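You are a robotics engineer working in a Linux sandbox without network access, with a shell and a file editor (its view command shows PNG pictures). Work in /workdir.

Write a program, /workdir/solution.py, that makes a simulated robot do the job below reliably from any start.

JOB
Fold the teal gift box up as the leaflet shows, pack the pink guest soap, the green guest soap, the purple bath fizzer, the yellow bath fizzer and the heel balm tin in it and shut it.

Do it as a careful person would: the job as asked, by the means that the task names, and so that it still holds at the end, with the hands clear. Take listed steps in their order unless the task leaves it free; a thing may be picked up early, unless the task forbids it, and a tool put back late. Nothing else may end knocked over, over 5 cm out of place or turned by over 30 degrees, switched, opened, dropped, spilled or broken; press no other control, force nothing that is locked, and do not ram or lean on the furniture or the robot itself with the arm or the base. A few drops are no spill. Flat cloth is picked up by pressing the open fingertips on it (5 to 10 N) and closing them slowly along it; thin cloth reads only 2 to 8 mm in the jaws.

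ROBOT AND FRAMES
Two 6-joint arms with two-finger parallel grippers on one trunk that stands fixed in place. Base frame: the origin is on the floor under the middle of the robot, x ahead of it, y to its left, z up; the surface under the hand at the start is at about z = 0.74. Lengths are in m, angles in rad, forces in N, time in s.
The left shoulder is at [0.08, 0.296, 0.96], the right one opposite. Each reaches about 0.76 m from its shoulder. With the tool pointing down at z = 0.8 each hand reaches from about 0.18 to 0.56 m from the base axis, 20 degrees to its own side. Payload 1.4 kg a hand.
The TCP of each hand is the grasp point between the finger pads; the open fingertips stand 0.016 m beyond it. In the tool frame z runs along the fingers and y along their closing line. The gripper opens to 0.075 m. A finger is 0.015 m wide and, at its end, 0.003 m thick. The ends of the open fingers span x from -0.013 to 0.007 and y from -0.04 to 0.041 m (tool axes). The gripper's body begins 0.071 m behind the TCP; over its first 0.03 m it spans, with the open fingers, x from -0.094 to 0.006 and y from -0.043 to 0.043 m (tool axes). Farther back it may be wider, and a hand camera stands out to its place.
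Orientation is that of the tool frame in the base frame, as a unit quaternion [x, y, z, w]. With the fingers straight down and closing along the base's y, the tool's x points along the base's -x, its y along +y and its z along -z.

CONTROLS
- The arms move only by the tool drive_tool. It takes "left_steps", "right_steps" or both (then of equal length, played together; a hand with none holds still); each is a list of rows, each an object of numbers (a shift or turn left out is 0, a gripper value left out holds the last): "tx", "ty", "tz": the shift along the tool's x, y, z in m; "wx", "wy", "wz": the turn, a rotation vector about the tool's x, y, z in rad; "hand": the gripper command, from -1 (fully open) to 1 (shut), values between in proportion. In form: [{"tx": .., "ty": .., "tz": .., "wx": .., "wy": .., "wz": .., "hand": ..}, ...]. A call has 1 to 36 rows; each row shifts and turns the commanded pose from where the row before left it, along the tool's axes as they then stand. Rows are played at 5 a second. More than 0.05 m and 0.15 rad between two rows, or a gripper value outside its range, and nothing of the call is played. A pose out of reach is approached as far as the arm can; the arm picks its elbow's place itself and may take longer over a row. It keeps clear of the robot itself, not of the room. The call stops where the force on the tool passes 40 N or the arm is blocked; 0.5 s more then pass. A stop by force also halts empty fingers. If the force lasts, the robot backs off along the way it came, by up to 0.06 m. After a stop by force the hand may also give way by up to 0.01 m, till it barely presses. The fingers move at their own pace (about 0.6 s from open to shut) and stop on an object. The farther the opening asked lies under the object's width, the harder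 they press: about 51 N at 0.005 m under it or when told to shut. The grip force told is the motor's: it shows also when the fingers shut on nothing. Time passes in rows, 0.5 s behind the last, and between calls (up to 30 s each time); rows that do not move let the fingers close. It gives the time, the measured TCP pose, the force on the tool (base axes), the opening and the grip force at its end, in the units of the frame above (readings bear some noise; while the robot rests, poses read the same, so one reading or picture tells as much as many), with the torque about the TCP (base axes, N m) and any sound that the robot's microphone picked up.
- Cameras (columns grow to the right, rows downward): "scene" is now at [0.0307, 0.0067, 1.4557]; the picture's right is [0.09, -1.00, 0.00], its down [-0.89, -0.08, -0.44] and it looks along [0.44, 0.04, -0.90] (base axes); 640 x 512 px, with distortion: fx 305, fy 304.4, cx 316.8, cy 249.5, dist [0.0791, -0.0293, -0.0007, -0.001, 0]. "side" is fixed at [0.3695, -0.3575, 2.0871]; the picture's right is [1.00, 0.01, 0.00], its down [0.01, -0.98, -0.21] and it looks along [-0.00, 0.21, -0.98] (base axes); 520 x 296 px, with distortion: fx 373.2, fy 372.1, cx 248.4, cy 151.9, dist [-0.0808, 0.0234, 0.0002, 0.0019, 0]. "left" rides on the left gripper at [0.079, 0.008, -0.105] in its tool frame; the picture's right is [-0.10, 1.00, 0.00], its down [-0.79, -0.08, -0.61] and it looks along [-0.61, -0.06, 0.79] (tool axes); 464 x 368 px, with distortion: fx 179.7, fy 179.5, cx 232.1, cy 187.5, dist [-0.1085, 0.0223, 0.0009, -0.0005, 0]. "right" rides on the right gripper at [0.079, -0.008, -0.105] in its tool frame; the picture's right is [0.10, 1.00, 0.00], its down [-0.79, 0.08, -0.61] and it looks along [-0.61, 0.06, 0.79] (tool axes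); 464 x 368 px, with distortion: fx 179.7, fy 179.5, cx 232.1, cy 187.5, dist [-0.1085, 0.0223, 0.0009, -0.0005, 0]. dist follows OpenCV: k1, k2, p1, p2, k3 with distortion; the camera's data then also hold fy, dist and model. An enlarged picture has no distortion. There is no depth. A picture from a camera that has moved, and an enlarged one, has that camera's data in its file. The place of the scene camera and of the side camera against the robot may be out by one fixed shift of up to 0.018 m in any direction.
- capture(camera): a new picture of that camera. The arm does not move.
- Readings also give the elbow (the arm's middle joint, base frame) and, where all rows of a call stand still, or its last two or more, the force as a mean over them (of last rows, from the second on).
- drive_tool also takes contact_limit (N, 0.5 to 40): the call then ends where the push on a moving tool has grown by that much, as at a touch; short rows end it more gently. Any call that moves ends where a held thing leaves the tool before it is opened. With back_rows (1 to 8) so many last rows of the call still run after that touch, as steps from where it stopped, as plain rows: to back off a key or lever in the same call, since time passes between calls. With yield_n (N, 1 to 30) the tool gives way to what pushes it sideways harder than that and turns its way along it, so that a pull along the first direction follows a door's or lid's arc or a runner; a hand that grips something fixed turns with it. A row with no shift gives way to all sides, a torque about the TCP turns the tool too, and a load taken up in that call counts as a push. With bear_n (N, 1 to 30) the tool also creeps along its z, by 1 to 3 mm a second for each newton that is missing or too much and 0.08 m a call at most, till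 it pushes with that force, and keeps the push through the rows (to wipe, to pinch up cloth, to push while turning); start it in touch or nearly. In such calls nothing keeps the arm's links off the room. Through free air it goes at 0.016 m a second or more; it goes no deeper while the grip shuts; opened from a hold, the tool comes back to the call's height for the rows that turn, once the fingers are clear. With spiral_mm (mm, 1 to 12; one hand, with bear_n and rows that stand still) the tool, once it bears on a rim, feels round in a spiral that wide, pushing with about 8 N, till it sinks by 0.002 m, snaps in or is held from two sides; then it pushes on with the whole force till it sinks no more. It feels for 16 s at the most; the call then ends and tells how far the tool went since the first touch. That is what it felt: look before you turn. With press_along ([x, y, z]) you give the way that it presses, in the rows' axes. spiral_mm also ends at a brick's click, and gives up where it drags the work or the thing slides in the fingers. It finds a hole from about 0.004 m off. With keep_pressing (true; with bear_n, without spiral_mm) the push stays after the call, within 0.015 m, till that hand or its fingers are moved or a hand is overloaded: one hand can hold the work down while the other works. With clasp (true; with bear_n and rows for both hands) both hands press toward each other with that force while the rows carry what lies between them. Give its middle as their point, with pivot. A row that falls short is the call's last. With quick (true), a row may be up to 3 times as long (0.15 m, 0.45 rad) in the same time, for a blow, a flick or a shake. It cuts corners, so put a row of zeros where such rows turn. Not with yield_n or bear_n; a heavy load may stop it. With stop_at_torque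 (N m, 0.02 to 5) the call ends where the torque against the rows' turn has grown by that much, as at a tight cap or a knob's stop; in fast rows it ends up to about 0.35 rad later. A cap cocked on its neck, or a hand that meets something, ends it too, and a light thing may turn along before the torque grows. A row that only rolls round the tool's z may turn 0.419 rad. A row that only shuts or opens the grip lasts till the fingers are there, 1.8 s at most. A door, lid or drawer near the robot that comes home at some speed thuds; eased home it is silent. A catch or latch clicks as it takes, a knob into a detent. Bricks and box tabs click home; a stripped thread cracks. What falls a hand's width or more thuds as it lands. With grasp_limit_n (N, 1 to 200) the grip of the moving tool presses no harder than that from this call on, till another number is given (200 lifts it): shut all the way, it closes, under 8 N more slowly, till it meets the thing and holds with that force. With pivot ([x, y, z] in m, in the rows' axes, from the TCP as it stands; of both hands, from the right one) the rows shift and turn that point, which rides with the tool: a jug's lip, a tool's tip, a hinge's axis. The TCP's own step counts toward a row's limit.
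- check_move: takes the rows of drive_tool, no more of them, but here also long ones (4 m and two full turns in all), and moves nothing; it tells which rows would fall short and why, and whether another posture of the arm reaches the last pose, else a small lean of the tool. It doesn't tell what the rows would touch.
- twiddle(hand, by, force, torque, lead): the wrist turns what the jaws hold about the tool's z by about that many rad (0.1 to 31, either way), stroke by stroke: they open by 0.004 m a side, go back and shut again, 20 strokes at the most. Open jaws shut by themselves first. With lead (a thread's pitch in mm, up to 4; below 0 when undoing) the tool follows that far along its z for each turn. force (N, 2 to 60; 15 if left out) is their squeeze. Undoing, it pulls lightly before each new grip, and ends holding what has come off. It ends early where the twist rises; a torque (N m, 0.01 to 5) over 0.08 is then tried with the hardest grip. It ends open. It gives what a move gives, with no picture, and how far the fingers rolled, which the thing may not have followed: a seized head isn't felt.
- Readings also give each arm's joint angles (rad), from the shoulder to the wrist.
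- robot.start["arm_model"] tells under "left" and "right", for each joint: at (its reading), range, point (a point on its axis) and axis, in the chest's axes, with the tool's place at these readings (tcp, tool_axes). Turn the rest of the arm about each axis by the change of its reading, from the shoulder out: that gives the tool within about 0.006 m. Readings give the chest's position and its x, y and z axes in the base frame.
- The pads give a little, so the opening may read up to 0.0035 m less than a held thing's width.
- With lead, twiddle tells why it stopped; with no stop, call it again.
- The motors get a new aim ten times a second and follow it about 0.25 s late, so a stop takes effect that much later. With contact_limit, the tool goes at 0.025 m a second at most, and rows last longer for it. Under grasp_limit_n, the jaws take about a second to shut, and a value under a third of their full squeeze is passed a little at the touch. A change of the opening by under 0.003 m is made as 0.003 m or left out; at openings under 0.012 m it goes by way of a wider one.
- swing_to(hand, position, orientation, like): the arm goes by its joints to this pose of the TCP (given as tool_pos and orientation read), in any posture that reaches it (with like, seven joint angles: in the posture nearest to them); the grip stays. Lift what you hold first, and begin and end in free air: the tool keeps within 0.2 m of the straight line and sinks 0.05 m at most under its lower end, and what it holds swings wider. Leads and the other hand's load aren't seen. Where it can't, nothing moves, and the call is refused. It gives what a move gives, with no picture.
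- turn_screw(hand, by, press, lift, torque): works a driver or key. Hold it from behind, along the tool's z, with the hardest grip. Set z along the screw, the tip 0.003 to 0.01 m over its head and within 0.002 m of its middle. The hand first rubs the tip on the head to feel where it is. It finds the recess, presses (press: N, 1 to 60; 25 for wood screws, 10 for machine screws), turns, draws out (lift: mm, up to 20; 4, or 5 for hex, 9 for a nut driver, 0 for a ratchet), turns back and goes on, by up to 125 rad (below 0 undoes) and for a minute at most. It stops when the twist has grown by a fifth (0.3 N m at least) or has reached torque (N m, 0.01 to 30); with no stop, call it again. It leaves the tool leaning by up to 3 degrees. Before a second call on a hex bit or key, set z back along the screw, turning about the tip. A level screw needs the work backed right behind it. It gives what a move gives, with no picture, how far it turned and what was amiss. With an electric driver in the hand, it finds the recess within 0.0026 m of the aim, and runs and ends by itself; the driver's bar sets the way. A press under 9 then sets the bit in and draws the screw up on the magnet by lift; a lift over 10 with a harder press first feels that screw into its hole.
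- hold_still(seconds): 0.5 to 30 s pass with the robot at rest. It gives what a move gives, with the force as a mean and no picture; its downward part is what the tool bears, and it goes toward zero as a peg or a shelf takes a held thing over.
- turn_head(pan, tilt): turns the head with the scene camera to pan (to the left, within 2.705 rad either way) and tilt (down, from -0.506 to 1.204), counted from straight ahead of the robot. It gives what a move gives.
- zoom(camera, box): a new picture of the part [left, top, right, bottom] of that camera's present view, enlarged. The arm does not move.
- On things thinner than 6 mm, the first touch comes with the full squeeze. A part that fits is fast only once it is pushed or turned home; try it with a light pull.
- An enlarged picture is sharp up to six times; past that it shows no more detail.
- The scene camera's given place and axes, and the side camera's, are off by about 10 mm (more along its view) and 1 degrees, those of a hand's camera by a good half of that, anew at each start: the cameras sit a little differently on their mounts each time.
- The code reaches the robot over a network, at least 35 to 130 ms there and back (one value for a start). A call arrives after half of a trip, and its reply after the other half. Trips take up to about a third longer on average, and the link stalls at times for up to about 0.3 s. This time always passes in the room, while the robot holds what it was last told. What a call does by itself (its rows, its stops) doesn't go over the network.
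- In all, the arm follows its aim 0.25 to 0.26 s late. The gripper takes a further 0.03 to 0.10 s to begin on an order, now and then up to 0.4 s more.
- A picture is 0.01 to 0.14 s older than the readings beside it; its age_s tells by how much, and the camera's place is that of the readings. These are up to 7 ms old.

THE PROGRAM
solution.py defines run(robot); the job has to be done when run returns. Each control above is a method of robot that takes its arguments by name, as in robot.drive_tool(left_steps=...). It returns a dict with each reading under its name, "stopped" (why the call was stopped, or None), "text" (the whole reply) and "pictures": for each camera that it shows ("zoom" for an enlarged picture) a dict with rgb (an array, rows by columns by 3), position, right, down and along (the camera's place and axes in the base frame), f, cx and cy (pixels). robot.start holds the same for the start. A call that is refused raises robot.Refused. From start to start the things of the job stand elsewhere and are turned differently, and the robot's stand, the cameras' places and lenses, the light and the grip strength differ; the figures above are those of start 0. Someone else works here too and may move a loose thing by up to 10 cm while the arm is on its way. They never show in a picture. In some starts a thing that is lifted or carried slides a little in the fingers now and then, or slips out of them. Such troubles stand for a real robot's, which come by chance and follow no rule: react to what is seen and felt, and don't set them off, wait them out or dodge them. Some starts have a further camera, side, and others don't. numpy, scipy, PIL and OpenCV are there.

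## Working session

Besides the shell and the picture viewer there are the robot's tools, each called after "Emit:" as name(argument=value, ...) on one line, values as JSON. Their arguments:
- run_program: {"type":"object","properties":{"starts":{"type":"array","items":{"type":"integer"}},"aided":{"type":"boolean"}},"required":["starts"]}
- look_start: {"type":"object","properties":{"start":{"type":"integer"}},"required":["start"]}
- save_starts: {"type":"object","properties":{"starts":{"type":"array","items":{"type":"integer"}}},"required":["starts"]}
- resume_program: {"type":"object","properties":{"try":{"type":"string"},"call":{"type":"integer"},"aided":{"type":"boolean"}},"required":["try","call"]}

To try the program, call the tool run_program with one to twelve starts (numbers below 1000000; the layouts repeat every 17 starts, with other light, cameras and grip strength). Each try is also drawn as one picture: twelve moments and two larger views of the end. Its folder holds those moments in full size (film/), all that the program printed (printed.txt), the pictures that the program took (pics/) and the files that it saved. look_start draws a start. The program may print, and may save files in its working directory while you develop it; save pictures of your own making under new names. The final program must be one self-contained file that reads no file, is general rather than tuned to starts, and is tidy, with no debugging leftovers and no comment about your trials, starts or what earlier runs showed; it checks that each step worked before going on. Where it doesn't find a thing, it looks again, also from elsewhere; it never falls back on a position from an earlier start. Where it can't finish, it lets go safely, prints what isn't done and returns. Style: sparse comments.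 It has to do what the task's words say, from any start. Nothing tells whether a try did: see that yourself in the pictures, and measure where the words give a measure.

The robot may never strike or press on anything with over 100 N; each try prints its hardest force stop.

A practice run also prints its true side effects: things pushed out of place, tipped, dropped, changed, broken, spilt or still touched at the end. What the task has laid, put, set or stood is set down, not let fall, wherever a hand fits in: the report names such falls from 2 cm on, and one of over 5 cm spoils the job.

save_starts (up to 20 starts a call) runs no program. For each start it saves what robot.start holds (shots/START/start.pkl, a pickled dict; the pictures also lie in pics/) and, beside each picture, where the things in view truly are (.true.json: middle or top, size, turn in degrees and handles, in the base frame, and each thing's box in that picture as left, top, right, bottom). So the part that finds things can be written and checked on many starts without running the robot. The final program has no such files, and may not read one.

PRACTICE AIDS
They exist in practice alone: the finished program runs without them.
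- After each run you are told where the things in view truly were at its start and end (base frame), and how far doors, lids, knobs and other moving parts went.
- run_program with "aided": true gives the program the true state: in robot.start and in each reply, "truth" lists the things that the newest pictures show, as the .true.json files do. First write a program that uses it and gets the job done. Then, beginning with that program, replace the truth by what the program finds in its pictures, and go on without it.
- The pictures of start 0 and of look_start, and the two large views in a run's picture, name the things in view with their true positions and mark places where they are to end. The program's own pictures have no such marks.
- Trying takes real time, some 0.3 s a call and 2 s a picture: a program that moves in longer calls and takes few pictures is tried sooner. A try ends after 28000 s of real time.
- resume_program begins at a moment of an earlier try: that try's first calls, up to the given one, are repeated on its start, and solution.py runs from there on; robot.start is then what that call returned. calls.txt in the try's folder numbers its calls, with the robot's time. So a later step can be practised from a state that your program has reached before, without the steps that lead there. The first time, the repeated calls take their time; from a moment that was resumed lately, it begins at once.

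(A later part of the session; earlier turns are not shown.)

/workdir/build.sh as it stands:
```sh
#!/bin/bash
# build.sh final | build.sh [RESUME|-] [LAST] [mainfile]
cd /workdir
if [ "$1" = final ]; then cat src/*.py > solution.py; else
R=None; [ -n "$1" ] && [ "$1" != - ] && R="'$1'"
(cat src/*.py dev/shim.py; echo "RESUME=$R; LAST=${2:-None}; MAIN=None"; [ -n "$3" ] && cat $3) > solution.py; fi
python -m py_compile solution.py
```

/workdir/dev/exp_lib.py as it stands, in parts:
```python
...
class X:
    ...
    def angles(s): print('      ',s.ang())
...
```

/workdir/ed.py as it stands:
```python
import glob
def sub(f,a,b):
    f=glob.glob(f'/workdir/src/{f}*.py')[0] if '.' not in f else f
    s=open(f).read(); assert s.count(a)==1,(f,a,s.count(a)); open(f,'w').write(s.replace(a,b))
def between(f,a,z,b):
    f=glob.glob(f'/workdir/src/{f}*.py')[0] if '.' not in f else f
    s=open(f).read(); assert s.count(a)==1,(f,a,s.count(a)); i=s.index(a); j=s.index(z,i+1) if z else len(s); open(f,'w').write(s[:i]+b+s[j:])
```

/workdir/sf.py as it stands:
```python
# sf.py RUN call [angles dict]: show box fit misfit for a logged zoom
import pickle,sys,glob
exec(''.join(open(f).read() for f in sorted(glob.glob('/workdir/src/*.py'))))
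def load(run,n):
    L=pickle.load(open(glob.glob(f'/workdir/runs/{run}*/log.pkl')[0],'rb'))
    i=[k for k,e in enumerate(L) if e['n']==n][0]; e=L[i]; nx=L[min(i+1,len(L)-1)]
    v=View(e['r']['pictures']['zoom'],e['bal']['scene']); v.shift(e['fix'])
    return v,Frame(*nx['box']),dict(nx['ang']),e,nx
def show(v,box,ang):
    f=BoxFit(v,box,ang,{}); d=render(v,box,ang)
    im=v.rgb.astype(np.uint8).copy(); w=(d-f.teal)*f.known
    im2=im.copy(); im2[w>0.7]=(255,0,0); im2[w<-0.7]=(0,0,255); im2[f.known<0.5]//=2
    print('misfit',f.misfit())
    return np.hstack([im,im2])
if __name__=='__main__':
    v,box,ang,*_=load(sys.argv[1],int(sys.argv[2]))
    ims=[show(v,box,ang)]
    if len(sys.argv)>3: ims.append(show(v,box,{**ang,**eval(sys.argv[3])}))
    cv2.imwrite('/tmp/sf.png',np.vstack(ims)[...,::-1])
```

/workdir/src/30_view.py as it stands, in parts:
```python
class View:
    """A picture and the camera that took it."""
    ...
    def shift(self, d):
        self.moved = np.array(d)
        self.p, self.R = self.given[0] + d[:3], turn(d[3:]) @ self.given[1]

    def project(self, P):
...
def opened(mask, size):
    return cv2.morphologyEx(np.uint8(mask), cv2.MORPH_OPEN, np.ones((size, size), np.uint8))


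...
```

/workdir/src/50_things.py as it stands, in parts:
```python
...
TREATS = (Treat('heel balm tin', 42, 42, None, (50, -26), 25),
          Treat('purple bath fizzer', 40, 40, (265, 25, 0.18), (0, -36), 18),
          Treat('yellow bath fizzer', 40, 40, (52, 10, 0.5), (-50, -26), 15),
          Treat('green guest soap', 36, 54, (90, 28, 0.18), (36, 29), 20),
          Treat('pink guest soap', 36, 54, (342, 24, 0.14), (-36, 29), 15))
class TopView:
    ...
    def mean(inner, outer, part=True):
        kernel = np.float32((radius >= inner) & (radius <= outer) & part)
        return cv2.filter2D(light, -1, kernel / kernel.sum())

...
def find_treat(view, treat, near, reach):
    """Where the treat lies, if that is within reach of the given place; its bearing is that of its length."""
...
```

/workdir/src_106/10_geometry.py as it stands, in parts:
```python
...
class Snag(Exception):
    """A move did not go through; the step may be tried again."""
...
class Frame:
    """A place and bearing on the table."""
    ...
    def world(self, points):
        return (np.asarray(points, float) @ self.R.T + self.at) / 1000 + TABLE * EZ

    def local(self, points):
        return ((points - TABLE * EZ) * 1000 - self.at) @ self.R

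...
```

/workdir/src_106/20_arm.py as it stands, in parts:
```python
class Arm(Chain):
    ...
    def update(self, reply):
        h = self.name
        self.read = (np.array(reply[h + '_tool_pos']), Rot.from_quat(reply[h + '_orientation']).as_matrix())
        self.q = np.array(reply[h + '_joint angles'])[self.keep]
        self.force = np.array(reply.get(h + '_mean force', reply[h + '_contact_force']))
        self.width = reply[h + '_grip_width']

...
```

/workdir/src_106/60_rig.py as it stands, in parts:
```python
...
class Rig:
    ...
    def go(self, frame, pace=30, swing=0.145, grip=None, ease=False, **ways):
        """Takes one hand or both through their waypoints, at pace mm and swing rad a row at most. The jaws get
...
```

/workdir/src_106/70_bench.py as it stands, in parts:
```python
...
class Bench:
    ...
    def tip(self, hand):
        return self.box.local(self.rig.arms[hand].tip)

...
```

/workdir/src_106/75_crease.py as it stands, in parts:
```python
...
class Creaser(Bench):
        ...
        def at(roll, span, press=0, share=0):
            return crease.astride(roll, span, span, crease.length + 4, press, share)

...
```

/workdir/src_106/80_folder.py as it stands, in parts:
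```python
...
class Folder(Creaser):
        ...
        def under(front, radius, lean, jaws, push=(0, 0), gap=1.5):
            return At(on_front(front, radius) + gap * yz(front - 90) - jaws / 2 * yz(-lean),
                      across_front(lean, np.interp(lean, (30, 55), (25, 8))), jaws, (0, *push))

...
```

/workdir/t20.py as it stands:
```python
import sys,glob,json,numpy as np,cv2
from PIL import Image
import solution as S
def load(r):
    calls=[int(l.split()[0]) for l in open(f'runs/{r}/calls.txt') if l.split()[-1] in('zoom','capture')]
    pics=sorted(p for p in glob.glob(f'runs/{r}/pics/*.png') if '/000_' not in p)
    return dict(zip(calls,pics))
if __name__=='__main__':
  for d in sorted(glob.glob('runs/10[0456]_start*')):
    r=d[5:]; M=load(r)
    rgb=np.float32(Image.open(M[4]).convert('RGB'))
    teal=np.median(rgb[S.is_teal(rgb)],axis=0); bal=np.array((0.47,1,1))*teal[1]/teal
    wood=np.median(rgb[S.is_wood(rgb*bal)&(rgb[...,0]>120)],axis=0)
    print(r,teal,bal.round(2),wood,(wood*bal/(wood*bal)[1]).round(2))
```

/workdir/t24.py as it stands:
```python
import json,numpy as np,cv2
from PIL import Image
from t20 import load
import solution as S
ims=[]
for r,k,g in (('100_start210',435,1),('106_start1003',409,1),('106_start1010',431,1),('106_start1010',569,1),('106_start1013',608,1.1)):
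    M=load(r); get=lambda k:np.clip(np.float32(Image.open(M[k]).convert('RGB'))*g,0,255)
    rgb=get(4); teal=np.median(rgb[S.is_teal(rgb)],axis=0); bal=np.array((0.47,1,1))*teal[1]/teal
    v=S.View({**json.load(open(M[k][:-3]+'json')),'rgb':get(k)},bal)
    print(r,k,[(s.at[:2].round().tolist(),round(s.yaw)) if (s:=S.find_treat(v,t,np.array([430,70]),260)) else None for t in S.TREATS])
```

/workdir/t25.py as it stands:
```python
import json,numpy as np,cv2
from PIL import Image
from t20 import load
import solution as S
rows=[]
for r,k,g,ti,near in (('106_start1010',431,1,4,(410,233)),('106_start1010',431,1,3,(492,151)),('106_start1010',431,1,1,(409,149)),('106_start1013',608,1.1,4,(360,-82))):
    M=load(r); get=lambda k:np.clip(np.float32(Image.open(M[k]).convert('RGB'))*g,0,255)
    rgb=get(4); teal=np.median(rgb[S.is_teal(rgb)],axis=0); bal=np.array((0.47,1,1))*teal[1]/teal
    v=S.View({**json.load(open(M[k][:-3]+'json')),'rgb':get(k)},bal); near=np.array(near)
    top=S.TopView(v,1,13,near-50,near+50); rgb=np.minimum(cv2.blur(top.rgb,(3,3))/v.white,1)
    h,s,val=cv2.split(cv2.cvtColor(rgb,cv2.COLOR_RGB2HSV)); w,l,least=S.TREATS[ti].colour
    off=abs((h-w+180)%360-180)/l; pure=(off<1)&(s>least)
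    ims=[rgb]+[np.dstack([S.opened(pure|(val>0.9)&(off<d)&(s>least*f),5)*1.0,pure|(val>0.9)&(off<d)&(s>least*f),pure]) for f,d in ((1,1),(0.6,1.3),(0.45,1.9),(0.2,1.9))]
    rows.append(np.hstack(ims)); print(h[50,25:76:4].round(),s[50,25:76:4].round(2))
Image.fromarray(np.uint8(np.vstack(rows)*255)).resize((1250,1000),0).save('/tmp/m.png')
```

View /tmp/m.png

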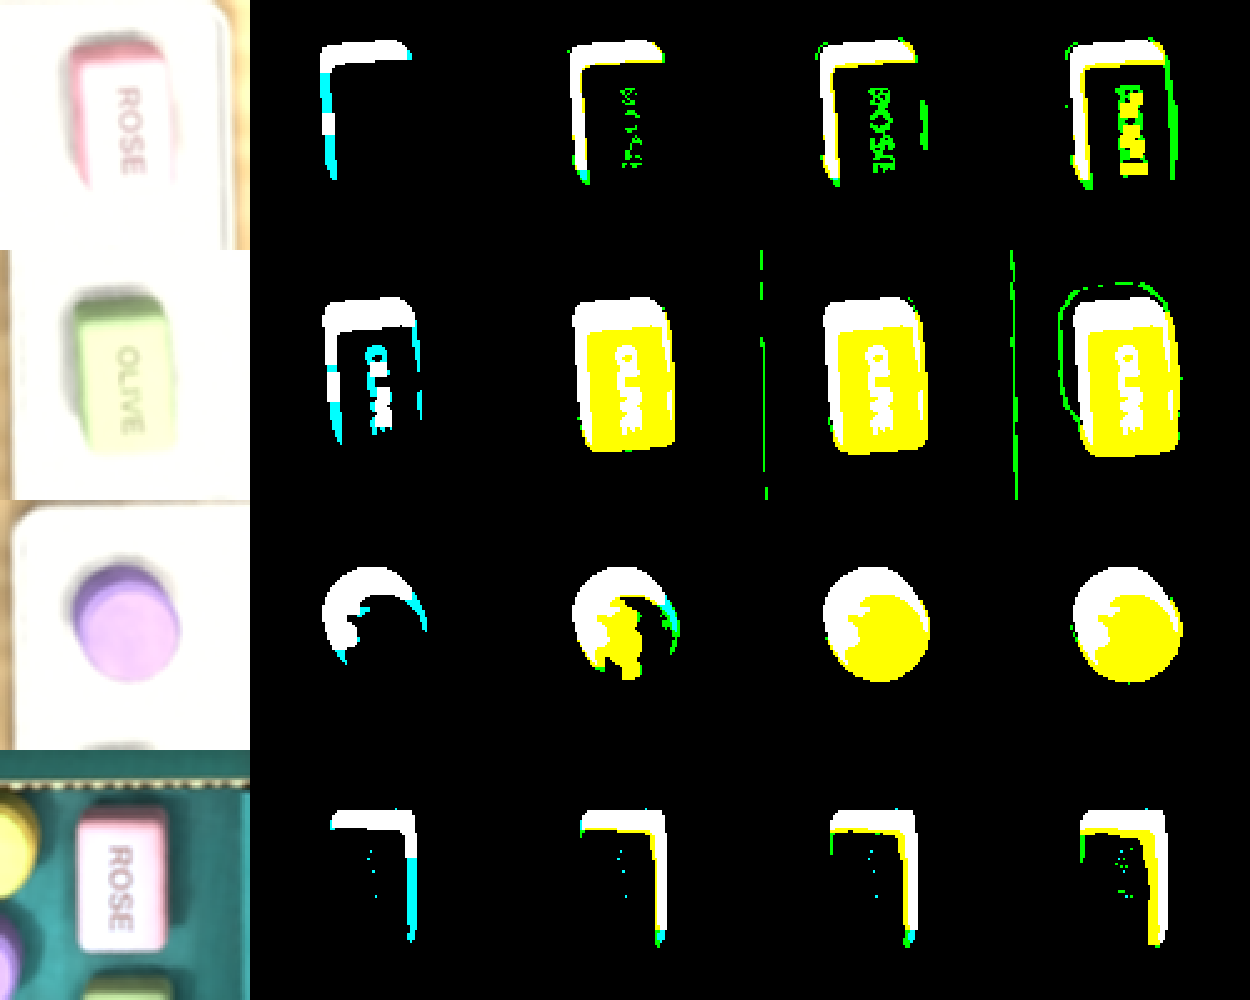

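```bash
cd /workdir && python - <<'E'
from ed import sub,between
between('50',"    off_hue, found = abs(","    return Frame(*max(found)","""    off_hue, strength, found = abs((hue - wanted + 180) % 360 - 180) / leeway, saturation / least * (value > 0.15), []
    core = opened((off_hue < 1) & (strength > 0.5), 5)
    # Overexposed parts fade, drift in hue, or burn out and leave a gap.
    for fade, drift, gap in ((1, 1, 1), (0.8, 1, 1), (0.6, 1.3, 1), (0.45, 1.9, 1), (0.2, 1.9, 15), (0, np.inf, 1)):
        mask = (off_hue < 1) & (strength > 1) | (value > 0.9) & (off_hue < drift) & (strength >= fade)
        mask = opened(1 - opened(~mask, gap), 5)
        for contour in cv2.findContours(mask, cv2.RETR_LIST, cv2.CHAIN_APPROX_NONE)[0]:
            middle, size, yaw = cv2.minAreaRect(np.float32(contour[:, 0, ::-1] + top.low))
            excess = np.sort(size) - (treat.width, treat.length)
            solid = cv2.contourArea(contour[::-1], True) > 0.9 * cv2.contourArea(cv2.convexHull(contour))
            if (solid and excess.min() > -6 and excess.max() < 20
                    and core[cv2.fillPoly(0 * mask, [contour], 1) > 0].mean() > 0.08):
                yaw = (yaw + 90 * (size[1] > size[0]) + 90) % 180 - 90
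                found.append((value[int(middle[0] - low[0]), int(middle[1] - low[1])] + fade / 2, *middle, yaw))
""")
sub('75',"""at(0.52 * most, held, wide, 0, 9),""","""at(0.52 * most, held, None, 0, 9),""")
between('80',"""                                          under(85, 39, 45, 75, (-5, 0))""","""        else:
            raise Snag('the inner wall does not get""","""                                          under(85, 39, 45, 75, (-5, 0)), under(88, 38, 43, 52, (-3, 0))], **gently)
        self.angles.update(front=50, top=45, inner=65)
        # A front wall pushed past upright levers the ears in, and the inner wall jams on them; so the hand eases off.
        for ease in (0, 1, 2.5, 4, 5.5):
            self.go(left=[under(90, 34, 38, 48, (ease, -2), 2.5)] * 2, **gently)
            self.go(left=[under(90, 31, 28, 46, (ease + 1, -6), 2.5)] * 2, **gently)
            if self.tip('left')[2] < 38:
                break
""")
E
./build.sh final; python t24.py; cat mkset.py; ls -la set.pkl; ./build.sh - 6; python dry2.py 3 | tail -5
```

```text
100_start210 435 [([570.0, 165.0], 0), ([410.0, 122.0], 0), ([491.0, 204.0], 69), ([491.0, 123.0], 3), ([408.0, 206.0], 4)]
106_start1003 409 [([506.0, 192.0], 0), ([338.0, 147.0], 27), ([423.0, 233.0], 27), ([423.0, 148.0], 4), None]
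106_start1010 431 [([573.0, 194.0], 0), ([409.0, 149.0], 45), ([491.0, 233.0], 45), ([492.0, 151.0], 4), ([404.0, 232.0], 3)]
106_start1010 569 [([448.0, -107.0], 0), ([398.0, -116.0], 0), ([350.0, -108.0], 0), ([432.0, -52.0], 0), ([369.0, -52.0], 0)]
106_start1013 608 [([444.0, -132.0], 0), ([395.0, -143.0], -31), ([348.0, -137.0], -90), ([430.0, -82.0], 0), ([362.0, -83.0], 0)]
# collects treat pictures with their truth from aided logs into set.pkl
from sf import *
import os,re
S=pickle.load(open('set.pkl','rb')) if os.path.exists('set.pkl') else {}
for d in sorted(glob.glob('runs/09*')+glob.glob('runs/1*')):
    if d in S or not os.path.exists(d+'/log.pkl'): continue
    L=pickle.load(open(d+'/log.pkl','rb')); tr=open(d+'/trace.txt').read()
    kind={int(n):k for n,k in re.findall(r'^#(\d+) (find_treats zoom|pick capture)',tr,re.M)}
    T={};tie=None;S[d]=[]
    for e in L:
        T.update({t['name']:t for t in e['r'].get('truth') or []})
        if e['n'] in kind and 'teal gift box' in T:
            b=T['teal gift box']
            tie=tie or (Frame(b['centre'][0]*1000,b['centre'][1]*1000,b['yaw']%360-180),Frame(*e['box']))
            cam=e['kw']['camera']; pic=e['r']['pictures']['zoom' if cam=='scene' else cam]
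            if cam!='scene': continue
            S[d].append(dict(n=e['n'],pic=pic,bal=e['bal'][cam],fix=e['fix'],true={t.name:1000*tie[1].world(tie[0].local(np.array(T[t.name]['centre'])))[:2] for t in TREATS if t.name in T}))
pickle.dump(S,open('set.pkl','wb')); print(sum(map(len,S.values())))
-rw-r--r-- 1 agent agent 95421088 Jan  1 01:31 set.pkl
lift:fs55>47 wedge:fs55>53 bend_over:fs45>35 bend_over:ns45>39 bend_over:nw45>37 3 380,130,6 730s 
```

```bash
cd /workdir && cp solution.py sol_dev.py && cat src/*.py > sol_new.py && sed -i "s/import solution as S/import sol_new as S/" t24.py t25.py && sed -i "s/^for r,k,g,ti,near in .*/for r,k,g,ti,near in (('106_start1003',409,1,4,(338,232)),('100_start210',435,1,4,(408,206)),('106_start1010',569,1,4,(369,-52)),('106_start1003',409,1.1,4,(338,232))):/" t25.py && python t25.py
```

```text
[ 20. 358. 349. 334. 323. 320. 345. 320. 342. 321. 319. 347.  52.] [0.1 0.2 0.3 0.1 0.1 0.1 0.1 0.1 0.1 0.1 0.1 0.1 0. ]
[ 21. 353. 346. 314. 319. 328. 350. 350. 322. 325. 335.  16.  30.] [0.1 0.2 0.2 0.1 0.1 0.1 0.2 0.2 0.1 0.1 0.1 0.1 0.1]
[181. 182. 337. 302. 302. 339. 335. 344. 325. 332. 346. 327. 181.] [0.6 0.5 0.1 0.1 0.1 0.1 0.1 0.2 0.1 0.1 0.2 0.1 0.6]
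[ 20. 358. 348. 300.   0.   0. 348.   0. 342.   0.   0.   0.   0.] [0.1 0.2 0.3 0.  0.  0.  0.1 0.  0.1 0.  0.  0.  0. ]
```

View /tmp/m.png

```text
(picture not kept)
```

```bash
cd /workdir && python - <<'E'
from ed import sub,between
sub('50',"""    for fade, drift, gap in ((1, 1, 1), (0.8, 1, 1), (0.6, 1.3, 1), (0.45, 1.9, 1), (0.2, 1.9, 15), (0, np.inf, 1)):
""","""    for fade, drift, gap in ((1, 1, 1), (0.8, 1, 1), (0.6, 1.3, 1), (0.45, 1.9, 1), (0.2, 1.9, 1), (0.2, 1.2, 17),
                             (0, np.inf, 1)):
""")
E
cat src/*.py > sol_new.py; python t24.py; ./build.sh - 6
cat > ts2.py <<'E'
from sf import *
import re
gains=[1,1.15,1.3]; bad={g:{} for g in gains}; n=0
for d in sorted(glob.glob('runs/10[45]_*')):
    L=pickle.load(open(d+'/log.pkl','rb')); tr=open(d+'/trace.txt').read()
    kind={int(n) for n in re.findall(r'^#(\d+) find_treats zoom',tr,re.M)}
    T={};tie=None;k=0
    for e in L:
        T.update({t['name']:t for t in e['r'].get('truth') or []})
        if e['n'] in kind and 'teal gift box' in T:
            b=T['teal gift box']; k+=1
            tie=tie or (Frame(b['centre'][0]*1000,b['centre'][1]*1000,b['yaw']%360-180),Frame(*e['box']))
            if k%2==0: continue
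            for g in gains:
                pic=e['r']['pictures']['zoom']
                v=View({**pic,'rgb':np.clip(np.asarray(pic['rgb'])*float(g),0,255)},e['bal']['scene']); v.shift(e['fix'])
                for t in TREATS[1:]:
                    if t.name not in T: continue
                    true=1000*tie[1].world(tie[0].local(np.array(T[t.name]['centre'])))
                    s=find_treat(v,t,np.array([430,70]),230); n+=1
                    if not s or np.linalg.norm(s.at[:2]-true[:2])>12: bad[g].setdefault(t.name[:5],[]).append(f"{d[5:8]}/{d[14:]}#{e['n']}"+('' if not s else f"({np.linalg.norm(s.at[:2]-true[:2]):.0f})"))
                    keep=v.rgb.copy(); uv=v.project(true/1000)[0][0]; r=np.linalg.norm(v.project(true/1000+[0,0.031,0])[0][0]-uv)
                    cv2.circle(v.rgb,tuple(int(a) for a in uv),int(r),(30,30,30),-1)
                    s=find_treat(v,t,np.array([430,70]),230); v.rgb=keep
                    if s: bad[g].setdefault('FALSE '+t.name[:5],[]).append(f"{d[5:8]}/{d[14:]}#{e['n']}{s.at[:2].round()}")
for g in gains: print(g,n//len(gains),{k:(len(v),v[:5]) for k,v in bad[g].items()})
E
nohup python ts2.py > /tmp/ts2.txt 2>&1 &
```

```text
100_start210 435 [([570.0, 165.0], 0), ([410.0, 122.0], 0), ([491.0, 204.0], 69), ([491.0, 123.0], 3), ([408.0, 206.0], 4)]
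106_start1003 409 [([506.0, 192.0], 0), ([338.0, 147.0], 27), ([423.0, 233.0], 27), ([423.0, 148.0], 4), ([338.0, 232.0], 4)]
106_start1010 431 [([573.0, 194.0], 0), ([409.0, 149.0], 45), ([491.0, 233.0], 45), ([492.0, 151.0], 4), ([404.0, 232.0], 2)]
106_start1010 569 [([448.0, -107.0], 0), ([398.0, -116.0], 0), ([350.0, -108.0], 0), ([432.0, -52.0], 0), ([369.0, -52.0], 0)]
106_start1013 608 [([444.0, -132.0], 0), ([395.0, -143.0], -31), ([348.0, -137.0], -90), ([430.0, -82.0], 0), ([362.0, -83.0], 0)]
```

Emit:
run_program(starts=[1013,311,335,325,326,336,208,216,349,351,352,354], aided=true)

```text
start 1013: the program ran to its end; ended at 505 s after 270 calls; force stops 0; side effects: none; picture: runs/108_start1013/film.png
truly, at the start (base frame, m): teal gift box middle [0.466, -0.238, 0.741], turned -172.0 degrees; pink guest soap middle [0.394, 0.106, 0.753], turned -85.0 degrees; teal gift box inside top [0.466, -0.24, 0.743], turned -172.0 degrees; green guest soap middle [0.479, 0.027, 0.753], turned -85.0 degrees; purple bath fizzer middle [0.397, 0.024, 0.753], turned -88.0 degrees; yellow bath fizzer middle [0.475, 0.109, 0.753], turned -88.0 degrees; heel balm tin middle [0.557, 0.072, 0.753], turned -88.0 degrees; teal gift box right front ear middle [0.335, -0.148, 0.741], turned to -0.0 degrees (shut 90.0, open 0.0); teal gift box right side middle [0.35, -0.254, 0.741], turned to 0.0 degrees (shut 90.0, open 0.0); teal gift box front wall middle [0.451, -0.132, 0.741], turned to -0.0 degrees (shut 90.0, open 0.0); teal gift box wall top middle [0.447, -0.103, 0.741], turned to -0.0 degrees (shut 90.0, open 0.0); teal gift box inner wall middle [0.443, -0.075, 0.741], turned to -0.0 degrees (shut 90.0, open 0.0); teal gift box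 right back ear middle [0.365, -0.36, 0.741], turned to 0.0 degrees (shut 90.0, open 0.0); teal gift box back wall middle [0.481, -0.344, 0.741], turned to -0.0 degrees (shut 90.0, open 0.0); teal gift box left front ear middle [0.567, -0.115, 0.741], turned to -0.0 degrees (shut 90.0, open 0.0); teal gift box left side middle [0.582, -0.221, 0.741], turned to 0.0 degrees (shut 90.0, open 0.0)
truly, at the end (base frame, m): teal gift box middle [0.39, -0.194, 0.742], turned 179.0 degrees; pink guest soap middle [0.383, 0.136, 0.753], turned -84.0 degrees; teal gift box inside top [0.39, -0.195, 0.743], turned 179.0 degrees; green guest soap middle [0.469, 0.058, 0.753], turned -84.0 degrees; purple bath fizzer middle [0.387, 0.054, 0.753], turned -87.0 degrees; yellow bath fizzer middle [0.465, 0.14, 0.753], turned -88.0 degrees; heel balm tin middle [0.547, 0.103, 0.753], turned -87.0 degrees; teal gift box left back ear middle [0.451, -0.276, 0.767], turned to 85.1 degrees (shut 90.0, open 0.0); teal gift box left side middle [0.482, -0.196, 0.767], turned to 89.8 degrees (shut 90.0, open 0.0); teal gift box back wall middle [0.388, -0.301, 0.742], turned to -0.1 degrees (shut 90.0, open 0.0); teal gift box left lid wing middle [0.492, -0.409, 0.742], turned to 0.3 degrees (shut 90.0, open 0.0); teal gift box right back ear middle [0.325, -0.272, 0.767], turned to 85.7 degrees (shut 90.0, open 0.0); teal gift box left front ear middle [0.455, -0.117, 0.767], turned to 89.6 degrees (shut 90.0, open 0.0); teal gift box lid middle [0.385, -0.403, 0.741], turned to 0.1 degrees (shut 90.0, open 0.0); teal gift box wall top middle [0.392, -0.115, 0.792], turned to 94.6 degrees (shut 90.0, open 0.0); teal gift box inner wall middle [0.392, -0.119, 0.767], turned to 84.6 degrees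 (shut 90.0, open 0.0)
truly, parts that move: teal gift box right front ear turns from 90 (shut) to 0 (open) degrees: -0 at the start, -2.5 to 149.5 on the way, 89.6 at the end; teal gift box right side turns from 90 (shut) to 0 (open) degrees: 0 at the start, 0 to 136.3 on the way, 89.8 at the end; teal gift box front wall turns from 90 (shut) to 0 (open) degrees: -0 at the start, -0.2 to 91.1 on the way, 89.5 at the end; teal gift box wall top turns from 90 (shut) to 0 (open) degrees: -0 at the start, -1.2 to 99.1 on the way, 94.6 at the end; teal gift box inner wall turns from 90 (shut) to 0 (open) degrees: -0 at the start, -0 to 107.6 on the way, 84.6 at the end; teal gift box right back ear turns from 90 (shut) to 0 (open) degrees: 0 at the start, -2.6 to 148.3 on the way, 85.7 at the end; teal gift box back wall turns from 90 (shut) to 0 (open) degrees: -0 at the start, -0.4 to 0.3 on the way, -0.1 at the end; teal gift box left front ear turns from 90 (shut) to 0 (open) degrees: -0 at the start, -23.5 to 145.7 on the way, 89.6 at the end
1@62 2@70 3@170 4@215 5@234 6@270

start 311: the program ran to its end; ended at 532 s after 277 calls; force stops 0; side effects: gift tray was pushed out of place; picture: runs/108_start311/film.png
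truly, at the start (base frame, m): teal gift box middle [0.441, -0.243, 0.741], turned 174.0 degrees; pink guest soap middle [0.451, 0.084, 0.753], turned -82.0 degrees; teal gift box inside top [0.441, -0.245, 0.743], turned 174.0 degrees; green guest soap middle [0.54, 0.009, 0.753], turned -82.0 degrees; purple bath fizzer middle [0.458, 0.002, 0.753], turned -85.0 degrees; yellow bath fizzer middle [0.532, 0.091, 0.753], turned -85.0 degrees; heel balm tin middle [0.616, 0.059, 0.753], turned -85.0 degrees; teal gift box right front ear middle [0.336, -0.124, 0.741], turned to -0.0 degrees (shut 90.0, open 0.0); teal gift box right side middle [0.325, -0.231, 0.741], turned to 0.0 degrees (shut 90.0, open 0.0); teal gift box front wall middle [0.453, -0.136, 0.741], turned to -0.0 degrees (shut 90.0, open 0.0); teal gift box wall top middle [0.455, -0.108, 0.741], turned to -0.0 degrees (shut 90.0, open 0.0); teal gift box inner wall middle [0.458, -0.079, 0.741], turned to -0.0 degrees (shut 90.0, open 0.0); teal gift box right back ear middle [0.314, -0.337, 0.741], turned to 0.0 degrees (shut 90.0, open 0.0); teal gift box back wall middle [0.43, -0.35, 0.741], turned to -0.0 degrees (shut 90.0, open 0.0); teal gift box left front ear middle [0.569, -0.148, 0.741], turned to -0.0 degrees (shut 90.0, open 0.0); teal gift box left side middle [0.558, -0.255, 0.741], turned to 0.0 degrees (shut 90.0, open 0.0)
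truly, at the end (base frame, m): teal gift box middle [0.389, -0.201, 0.742], turned 177.0 degrees; pink guest soap middle [0.401, 0.143, 0.753], turned -81.0 degrees; teal gift box inside top [0.389, -0.202, 0.743], turned 177.0 degrees; green guest soap middle [0.49, 0.069, 0.753], turned -82.0 degrees; purple bath fizzer middle [0.408, 0.061, 0.753], turned -85.0 degrees; yellow bath fizzer middle [0.482, 0.15, 0.753], turned -85.0 degrees; heel balm tin middle [0.566, 0.117, 0.753], turned -85.0 degrees; teal gift box left back ear middle [0.447, -0.284, 0.767], turned to 85.8 degrees (shut 90.0, open 0.0); teal gift box left side middle [0.48, -0.206, 0.767], turned to 89.6 degrees (shut 90.0, open 0.0); teal gift box back wall middle [0.383, -0.308, 0.742], turned to -0.0 degrees (shut 90.0, open 0.0); teal gift box left lid wing middle [0.484, -0.419, 0.742], turned to 0.1 degrees (shut 90.0, open 0.0); teal gift box right back ear middle [0.321, -0.277, 0.767], turned to 86.3 degrees (shut 90.0, open 0.0); teal gift box lid middle [0.377, -0.41, 0.742], turned to 0.0 degrees (shut 90.0, open 0.0); teal gift box left front ear middle [0.455, -0.126, 0.767], turned to 89.6 degrees (shut 90.0, open 0.0); teal gift box wall top middle [0.393, -0.122, 0.792], turned to 92.9 degrees (shut 90.0, open 0.0); teal gift box inner wall middle [0.393, -0.126, 0.767], turned to 86.2 degrees (shut 90.0, open 0.0)
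truly, parts that move: teal gift box right front ear turns from 90 (shut) to 0 (open) degrees: -0 at the start, -8.6 to 149.6 on the way, 89.6 at the end; teal gift box right side turns from 90 (shut) to 0 (open) degrees: 0 at the start, 0 to 140.3 on the way, 89.6 at the end; teal gift box front wall turns from 90 (shut) to 0 (open) degrees: -0 at the start, -0.1 to 90.6 on the way, 89.5 at the end; teal gift box wall top turns from 90 (shut) to 0 (open) degrees: -0 at the start, -0.3 to 96.2 on the way, 92.9 at the end; teal gift box inner wall turns from 90 (shut) to 0 (open) degrees: -0 at the start, -0 to 109.3 on the way, 86.2 at the end; teal gift box right back ear turns from 90 (shut) to 0 (open) degrees: 0 at the start, -8.8 to 148.9 on the way, 86.3 at the end; teal gift box back wall turns from 90 (shut) to 0 (open) degrees: -0 at the start, -0.3 to 1.6 on the way, -0 at the end; teal gift box left front ear turns from 90 (shut) to 0 (open) degrees: -0 at the start, -14.7 to 150.1 on the way, 89.6 at the end
1@62 2@69 3@179 4@222 5@242 6@277

start 335: the program ran to its end; ended at 462 s after 247 calls; force stops 0; side effects: none; picture: runs/108_start335/film.png
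truly, at the start (base frame, m): teal gift box middle [0.471, -0.276, 0.741], turned 179.0 degrees; pink guest soap middle [0.41, 0.12, 0.753], turned -87.0 degrees; teal gift box inside top [0.471, -0.278, 0.743], turned 179.0 degrees; green guest soap middle [0.492, 0.038, 0.753], turned -87.0 degrees; purple bath fizzer middle [0.41, 0.038, 0.753], turned -90.0 degrees; yellow bath fizzer middle [0.492, 0.12, 0.753], turned -90.0 degrees; heel balm tin middle [0.572, 0.08, 0.753], turned -90.0 degrees; teal gift box right front ear middle [0.356, -0.167, 0.741], turned to -0.0 degrees (shut 90.0, open 0.0); teal gift box right side middle [0.354, -0.275, 0.741], turned to 0.0 degrees (shut 90.0, open 0.0); teal gift box wall top middle [0.473, -0.14, 0.741], turned to -0.0 degrees (shut 90.0, open 0.0); teal gift box front wall middle [0.473, -0.169, 0.741], turned to -0.0 degrees (shut 90.0, open 0.0); teal gift box inner wall middle [0.474, -0.112, 0.741], turned to -0.0 degrees (shut 90.0, open 0.0); teal gift box right back ear middle [0.352, -0.381, 0.741], turned to 0.0 degrees (shut 90.0, open 0.0); teal gift box back wall middle [0.469, -0.384, 0.741], turned to -0.0 degrees (shut 90.0, open 0.0); teal gift box left front ear middle [0.59, -0.171, 0.741], turned to -0.0 degrees (shut 90.0, open 0.0); soap tray middle [0.49, 0.08, 0.745], turned -90.0 degrees
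truly, at the end (base frame, m): teal gift box middle [0.386, -0.189, 0.742], turned 175.0 degrees; pink guest soap middle [0.402, 0.14, 0.753], turned -87.0 degrees; teal gift box inside top [0.386, -0.191, 0.743], turned 175.0 degrees; green guest soap middle [0.485, 0.058, 0.753], turned -87.0 degrees; purple bath fizzer middle [0.403, 0.058, 0.753], turned -90.0 degrees; yellow bath fizzer middle [0.484, 0.14, 0.753], turned -90.0 degrees; heel balm tin middle [0.565, 0.1, 0.753], turned -90.0 degrees; teal gift box left back ear middle [0.441, -0.275, 0.767], turned to 85.1 degrees (shut 90.0, open 0.0); teal gift box left side middle [0.477, -0.197, 0.767], turned to 89.7 degrees (shut 90.0, open 0.0); teal gift box back wall middle [0.376, -0.296, 0.742], turned to -0.1 degrees (shut 90.0, open 0.0); teal gift box left lid wing middle [0.473, -0.41, 0.742], turned to 0.1 degrees (shut 90.0, open 0.0); teal gift box right back ear middle [0.316, -0.263, 0.767], turned to 85.9 degrees (shut 90.0, open 0.0); teal gift box left front ear middle [0.455, -0.117, 0.767], turned to 89.6 degrees (shut 90.0, open 0.0); teal gift box lid middle [0.367, -0.397, 0.741], turned to 0.1 degrees (shut 90.0, open 0.0); teal gift box wall top middle [0.393, -0.111, 0.792], turned to 94.0 degrees (shut 90.0, open 0.0); teal gift box inner wall middle [0.393, -0.115, 0.767], turned to 85.2 degrees (shut 90.0, open 0.0)
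truly, parts that move: teal gift box right front ear turns from 90 (shut) to 0 (open) degrees: -0 at the start, -10.3 to 149.8 on the way, 89.6 at the end; teal gift box right side turns from 90 (shut) to 0 (open) degrees: 0 at the start, 0 to 141.2 on the way, 89.7 at the end; teal gift box wall top turns from 90 (shut) to 0 (open) degrees: -0 at the start, -0.4 to 97.1 on the way, 94 at the end; teal gift box front wall turns from 90 (shut) to 0 (open) degrees: -0 at the start, -0.1 to 90.6 on the way, 89.5 at the end; teal gift box inner wall turns from 90 (shut) to 0 (open) degrees: -0 at the start, -0 to 108.1 on the way, 85.2 at the end; teal gift box right back ear turns from 90 (shut) to 0 (open) degrees: 0 at the start, -10.5 to 148.7 on the way, 85.9 at the end; teal gift box back wall turns from 90 (shut) to 0 (open) degrees: -0 at the start, -0.2 to 0.2 on the way, -0.1 at the end; teal gift box left front ear turns from 90 (shut) to 0 (open) degrees: -0 at the start, -22.4 to 149.4 on the way, 89.6 at the end
1@62 2@69 3@153 4@196 5@213 6@247

start 325: the program ran to its end; ended at 514 s after 270 calls; force stops 0; side effects: none; picture: runs/108_start325/film.png
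truly, at the start (base frame, m): teal gift box middle [0.42, -0.166, 0.741], turned 169.0 degrees; pink guest soap middle [0.31, 0.17, 0.753], turned -87.0 degrees; teal gift box inside top [0.42, -0.167, 0.743], turned 169.0 degrees; green guest soap middle [0.392, 0.088, 0.753], turned -87.0 degrees; purple bath fizzer middle [0.31, 0.088, 0.753], turned -90.0 degrees; yellow bath fizzer middle [0.392, 0.17, 0.753], turned -90.0 degrees; heel balm tin middle [0.472, 0.13, 0.753], turned -90.0 degrees; soap tray middle [0.39, 0.13, 0.745], turned -90.0 degrees; teal gift box right side middle [0.305, -0.144, 0.741], turned to 0.0 degrees (shut 90.0, open 0.0); teal gift box right front ear middle [0.325, -0.039, 0.741], turned to -0.0 degrees (shut 90.0, open 0.0); teal gift box right back ear middle [0.286, -0.249, 0.741], turned to 0.0 degrees (shut 90.0, open 0.0); teal gift box front wall middle [0.44, -0.06, 0.741], turned to -0.0 degrees (shut 90.0, open 0.0); teal gift box wall top middle [0.445, -0.032, 0.741], turned to -0.0 degrees (shut 90.0, open 0.0); teal gift box inner wall middle [0.45, -0.004, 0.741], turned to -0.0 degrees (shut 90.0, open 0.0); teal gift box back wall middle [0.4, -0.271, 0.741], turned to -0.0 degrees (shut 90.0, open 0.0); yellow t-shirt middle [0.659, 0.349, 0.782], its own corners (two of the hem, then the upper outer ends) [[0.659, 0.423, 0.745], [0.673, 0.35, 0.745], [0.566, 0.296, 0.745], [0.744, 0.399, 0.745]], the middle of its top edge [0.65, 0.27, 0.751], 19% lying open
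truly, at the end (base frame, m): teal gift box middle [0.389, -0.206, 0.742], turned 177.0 degrees; pink guest soap middle [0.31, 0.17, 0.753], turned -87.0 degrees; teal gift box inside top [0.388, -0.207, 0.743], turned 177.0 degrees; green guest soap middle [0.392, 0.088, 0.753], turned -87.0 degrees; purple bath fizzer middle [0.31, 0.088, 0.753], turned -90.0 degrees; yellow bath fizzer middle [0.392, 0.17, 0.753], turned -90.0 degrees; heel balm tin middle [0.472, 0.13, 0.753], turned -90.0 degrees; teal gift box left back ear middle [0.448, -0.288, 0.767], turned to 86.5 degrees (shut 90.0, open 0.0); teal gift box left side middle [0.48, -0.21, 0.767], turned to 89.7 degrees (shut 90.0, open 0.0); teal gift box back wall middle [0.383, -0.313, 0.742], turned to -0.0 degrees (shut 90.0, open 0.0); teal gift box left lid wing middle [0.485, -0.423, 0.742], turned to 0.1 degrees (shut 90.0, open 0.0); teal gift box right back ear middle [0.322, -0.282, 0.767], turned to 86.4 degrees (shut 90.0, open 0.0); teal gift box left front ear middle [0.455, -0.13, 0.767], turned to 89.6 degrees (shut 90.0, open 0.0); teal gift box lid middle [0.379, -0.415, 0.741], turned to 0.0 degrees (shut 90.0, open 0.0); teal gift box wall top middle [0.392, -0.127, 0.792], turned to 94.0 degrees (shut 90.0, open 0.0); teal gift box inner wall middle [0.392, -0.131, 0.767], turned to 85.1 degrees (shut 90.0, open 0.0)
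truly, parts that move: teal gift box right side turns from 90 (shut) to 0 (open) degrees: 0 at the start, 0 to 139.4 on the way, 89.7 at the end; teal gift box right front ear turns from 90 (shut) to 0 (open) degrees: -0 at the start, -6.7 to 149.3 on the way, 89.6 at the end; teal gift box right back ear turns from 90 (shut) to 0 (open) degrees: 0 at the start, -6.9 to 149.3 on the way, 86.4 at the end; teal gift box front wall turns from 90 (shut) to 0 (open) degrees: -0 at the start, -0.1 to 90.4 on the way, 89.5 at the end; teal gift box wall top turns from 90 (shut) to 0 (open) degrees: -0 at the start, -0.3 to 96.4 on the way, 94 at the end; teal gift box inner wall turns from 90 (shut) to 0 (open) degrees: -0 at the start, -0 to 103 on the way, 85.1 at the end; teal gift box back wall turns from 90 (shut) to 0 (open) degrees: -0 at the start, -0.2 to 1.2 on the way, -0 at the end; teal gift box right lid wing turns from 90 (shut) to 0 (open) degrees: 0 at the start, 0 to 0 on the way, 0 at the end
1@62 2@63 3@173 4@217 5@234 6@270

start 326: the program ran to its end; ended at 526 s after 271 calls; force stops 0; side effects: none; picture: runs/108_start326/film.png
truly, at the start (base frame, m): teal gift box middle [0.299, -0.21, 0.741], turned 177.0 degrees; pink guest soap middle [0.466, 0.097, 0.753], turned 99.0 degrees; teal gift box inside top [0.299, -0.212, 0.743], turned 177.0 degrees; green guest soap middle [0.376, 0.17, 0.753], turned 99.0 degrees; purple bath fizzer middle [0.458, 0.179, 0.753], turned 96.0 degrees; yellow bath fizzer middle [0.385, 0.089, 0.753], turned 96.0 degrees; heel balm tin middle [0.301, 0.12, 0.753], turned 96.0 degrees; teal gift box front wall middle [0.305, -0.103, 0.741], turned to -0.0 degrees (shut 90.0,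 open 0.0); teal gift box left front ear middle [0.422, -0.11, 0.741], turned to -0.0 degrees (shut 90.0, open 0.0); teal gift box left side middle [0.416, -0.217, 0.741], turned to 0.0 degrees (shut 90.0, open 0.0); teal gift box wall top middle [0.307, -0.074, 0.741], turned to -0.0 degrees (shut 90.0, open 0.0); teal gift box inner wall middle [0.309, -0.046, 0.741], turned to -0.0 degrees (shut 90.0, open 0.0); teal gift box left back ear middle [0.41, -0.324, 0.741], turned to 0.0 degrees (shut 90.0, open 0.0); teal gift box back wall middle [0.293, -0.317, 0.741], turned to -0.0 degrees (shut 90.0, open 0.0); teal gift box right front ear middle [0.189, -0.096, 0.741], turned to -0.0 degrees (shut 90.0, open 0.0); teal gift box right side middle [0.182, -0.203, 0.741], turned to 0.0 degrees (shut 90.0, open 0.0)
truly, at the end (base frame, m): teal gift box middle [0.369, -0.195, 0.742], turned 175.0 degrees; pink guest soap middle [0.466, 0.097, 0.753], turned 99.0 degrees; teal gift box inside top [0.369, -0.197, 0.743], turned 175.0 degrees; green guest soap middle [0.376, 0.17, 0.753], turned 99.0 degrees; purple bath fizzer middle [0.458, 0.179, 0.753], turned 96.0 degrees; yellow bath fizzer middle [0.385, 0.089, 0.753], turned 96.0 degrees; heel balm tin middle [0.301, 0.12, 0.753], turned 96.0 degrees; teal gift box left back ear middle [0.425, -0.281, 0.767], turned to 86.5 degrees (shut 90.0, open 0.0); teal gift box left side middle [0.46, -0.204, 0.767], turned to 89.6 degrees (shut 90.0, open 0.0); teal gift box back wall middle [0.36, -0.302, 0.742], turned to -0.1 degrees (shut 90.0, open 0.0); teal gift box left lid wing middle [0.457, -0.417, 0.742], turned to 0.1 degrees (shut 90.0, open 0.0); teal gift box right back ear middle [0.299, -0.269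, 0.767], turned to 86.8 degrees (shut 90.0, open 0.0); teal gift box left front ear middle [0.438, -0.123, 0.767], turned to 89.6 degrees (shut 90.0, open 0.0); teal gift box lid middle [0.351, -0.404, 0.741], turned to 0.1 degrees (shut 90.0, open 0.0); teal gift box wall top middle [0.376, -0.117, 0.792], turned to 93.5 degrees (shut 90.0, open 0.0); teal gift box inner wall middle [0.376, -0.121, 0.767], turned to 85.7 degrees (shut 90.0, open 0.0)
truly, parts that move: teal gift box front wall turns from 90 (shut) to 0 (open) degrees: -0 at the start, -0.1 to 91 on the way, 89.5 at the end; teal gift box left front ear turns from 90 (shut) to 0 (open) degrees: -0 at the start, -12.6 to 149.2 on the way, 89.6 at the end; teal gift box left side turns from 90 (shut) to 0 (open) degrees: 0 at the start, 0 to 142.3 on the way, 89.6 at the end; teal gift box wall top turns from 90 (shut) to 0 (open) degrees: -0 at the start, -0.4 to 96.1 on the way, 93.5 at the end; teal gift box inner wall turns from 90 (shut) to 0 (open) degrees: -0 at the start, -0 to 109.4 on the way, 85.7 at the end; teal gift box left back ear turns from 90 (shut) to 0 (open) degrees: 0 at the start, -12.8 to 149.3 on the way, 86.5 at the end; teal gift box back wall turns from 90 (shut) to 0 (open) degrees: -0 at the start, -0.4 to 0.2 on the way, -0.1 at the end; teal gift box right front ear turns from 90 (shut) to 0 (open) degrees: -0 at the start, -6.7 to 150.4 on the way, 89.6 at the end
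1@62 2@63 3@172 4@216 5@235 6@271

start 336: the program ran to its end; ended at 542 s after 283 calls; force stops 0; side effects: none; picture: runs/108_start336/film.png
truly, at the start (base frame, m): teal gift box middle [0.317, -0.194, 0.741], turned -158.0 degrees; pink guest soap middle [0.26, 0.17, 0.753], turned -87.0 degrees; teal gift box inside top [0.318, -0.196, 0.743], turned -158.0 degrees; green guest soap middle [0.342, 0.088, 0.753], turned -87.0 degrees; purple bath fizzer middle [0.26, 0.088, 0.753], turned -90.0 degrees; yellow bath fizzer middle [0.342, 0.17, 0.753], turned -90.0 degrees; heel balm tin middle [0.422, 0.13, 0.753], turned -90.0 degrees; soap tray middle [0.34, 0.13, 0.745], turned -90.0 degrees; teal gift box front wall middle [0.276, -0.095, 0.741], turned to -0.0 degrees (shut 90.0, open 0.0); teal gift box wall top middle [0.265, -0.068, 0.741], turned to -0.0 degrees (shut 90.0, open 0.0); teal gift box inner wall middle [0.255, -0.042, 0.741], turned to -0.0 degrees (shut 90.0, open 0.0); teal gift box left front ear middle [0.385, -0.05, 0.741], turned to -0.0 degrees (shut 90.0, open 0.0); teal gift box left side middle [0.425, -0.15, 0.741], turned to 0.0 degrees (shut 90.0, open 0.0); teal gift box right front ear middle [0.168, -0.139, 0.741], turned to -0.0 degrees (shut 90.0, open 0.0); teal gift box right side middle [0.209, -0.238, 0.741], turned to 0.0 degrees (shut 90.0, open 0.0); teal gift box back wall middle [0.358, -0.293, 0.741], turned to -0.0 degrees (shut 90.0, open 0.0)
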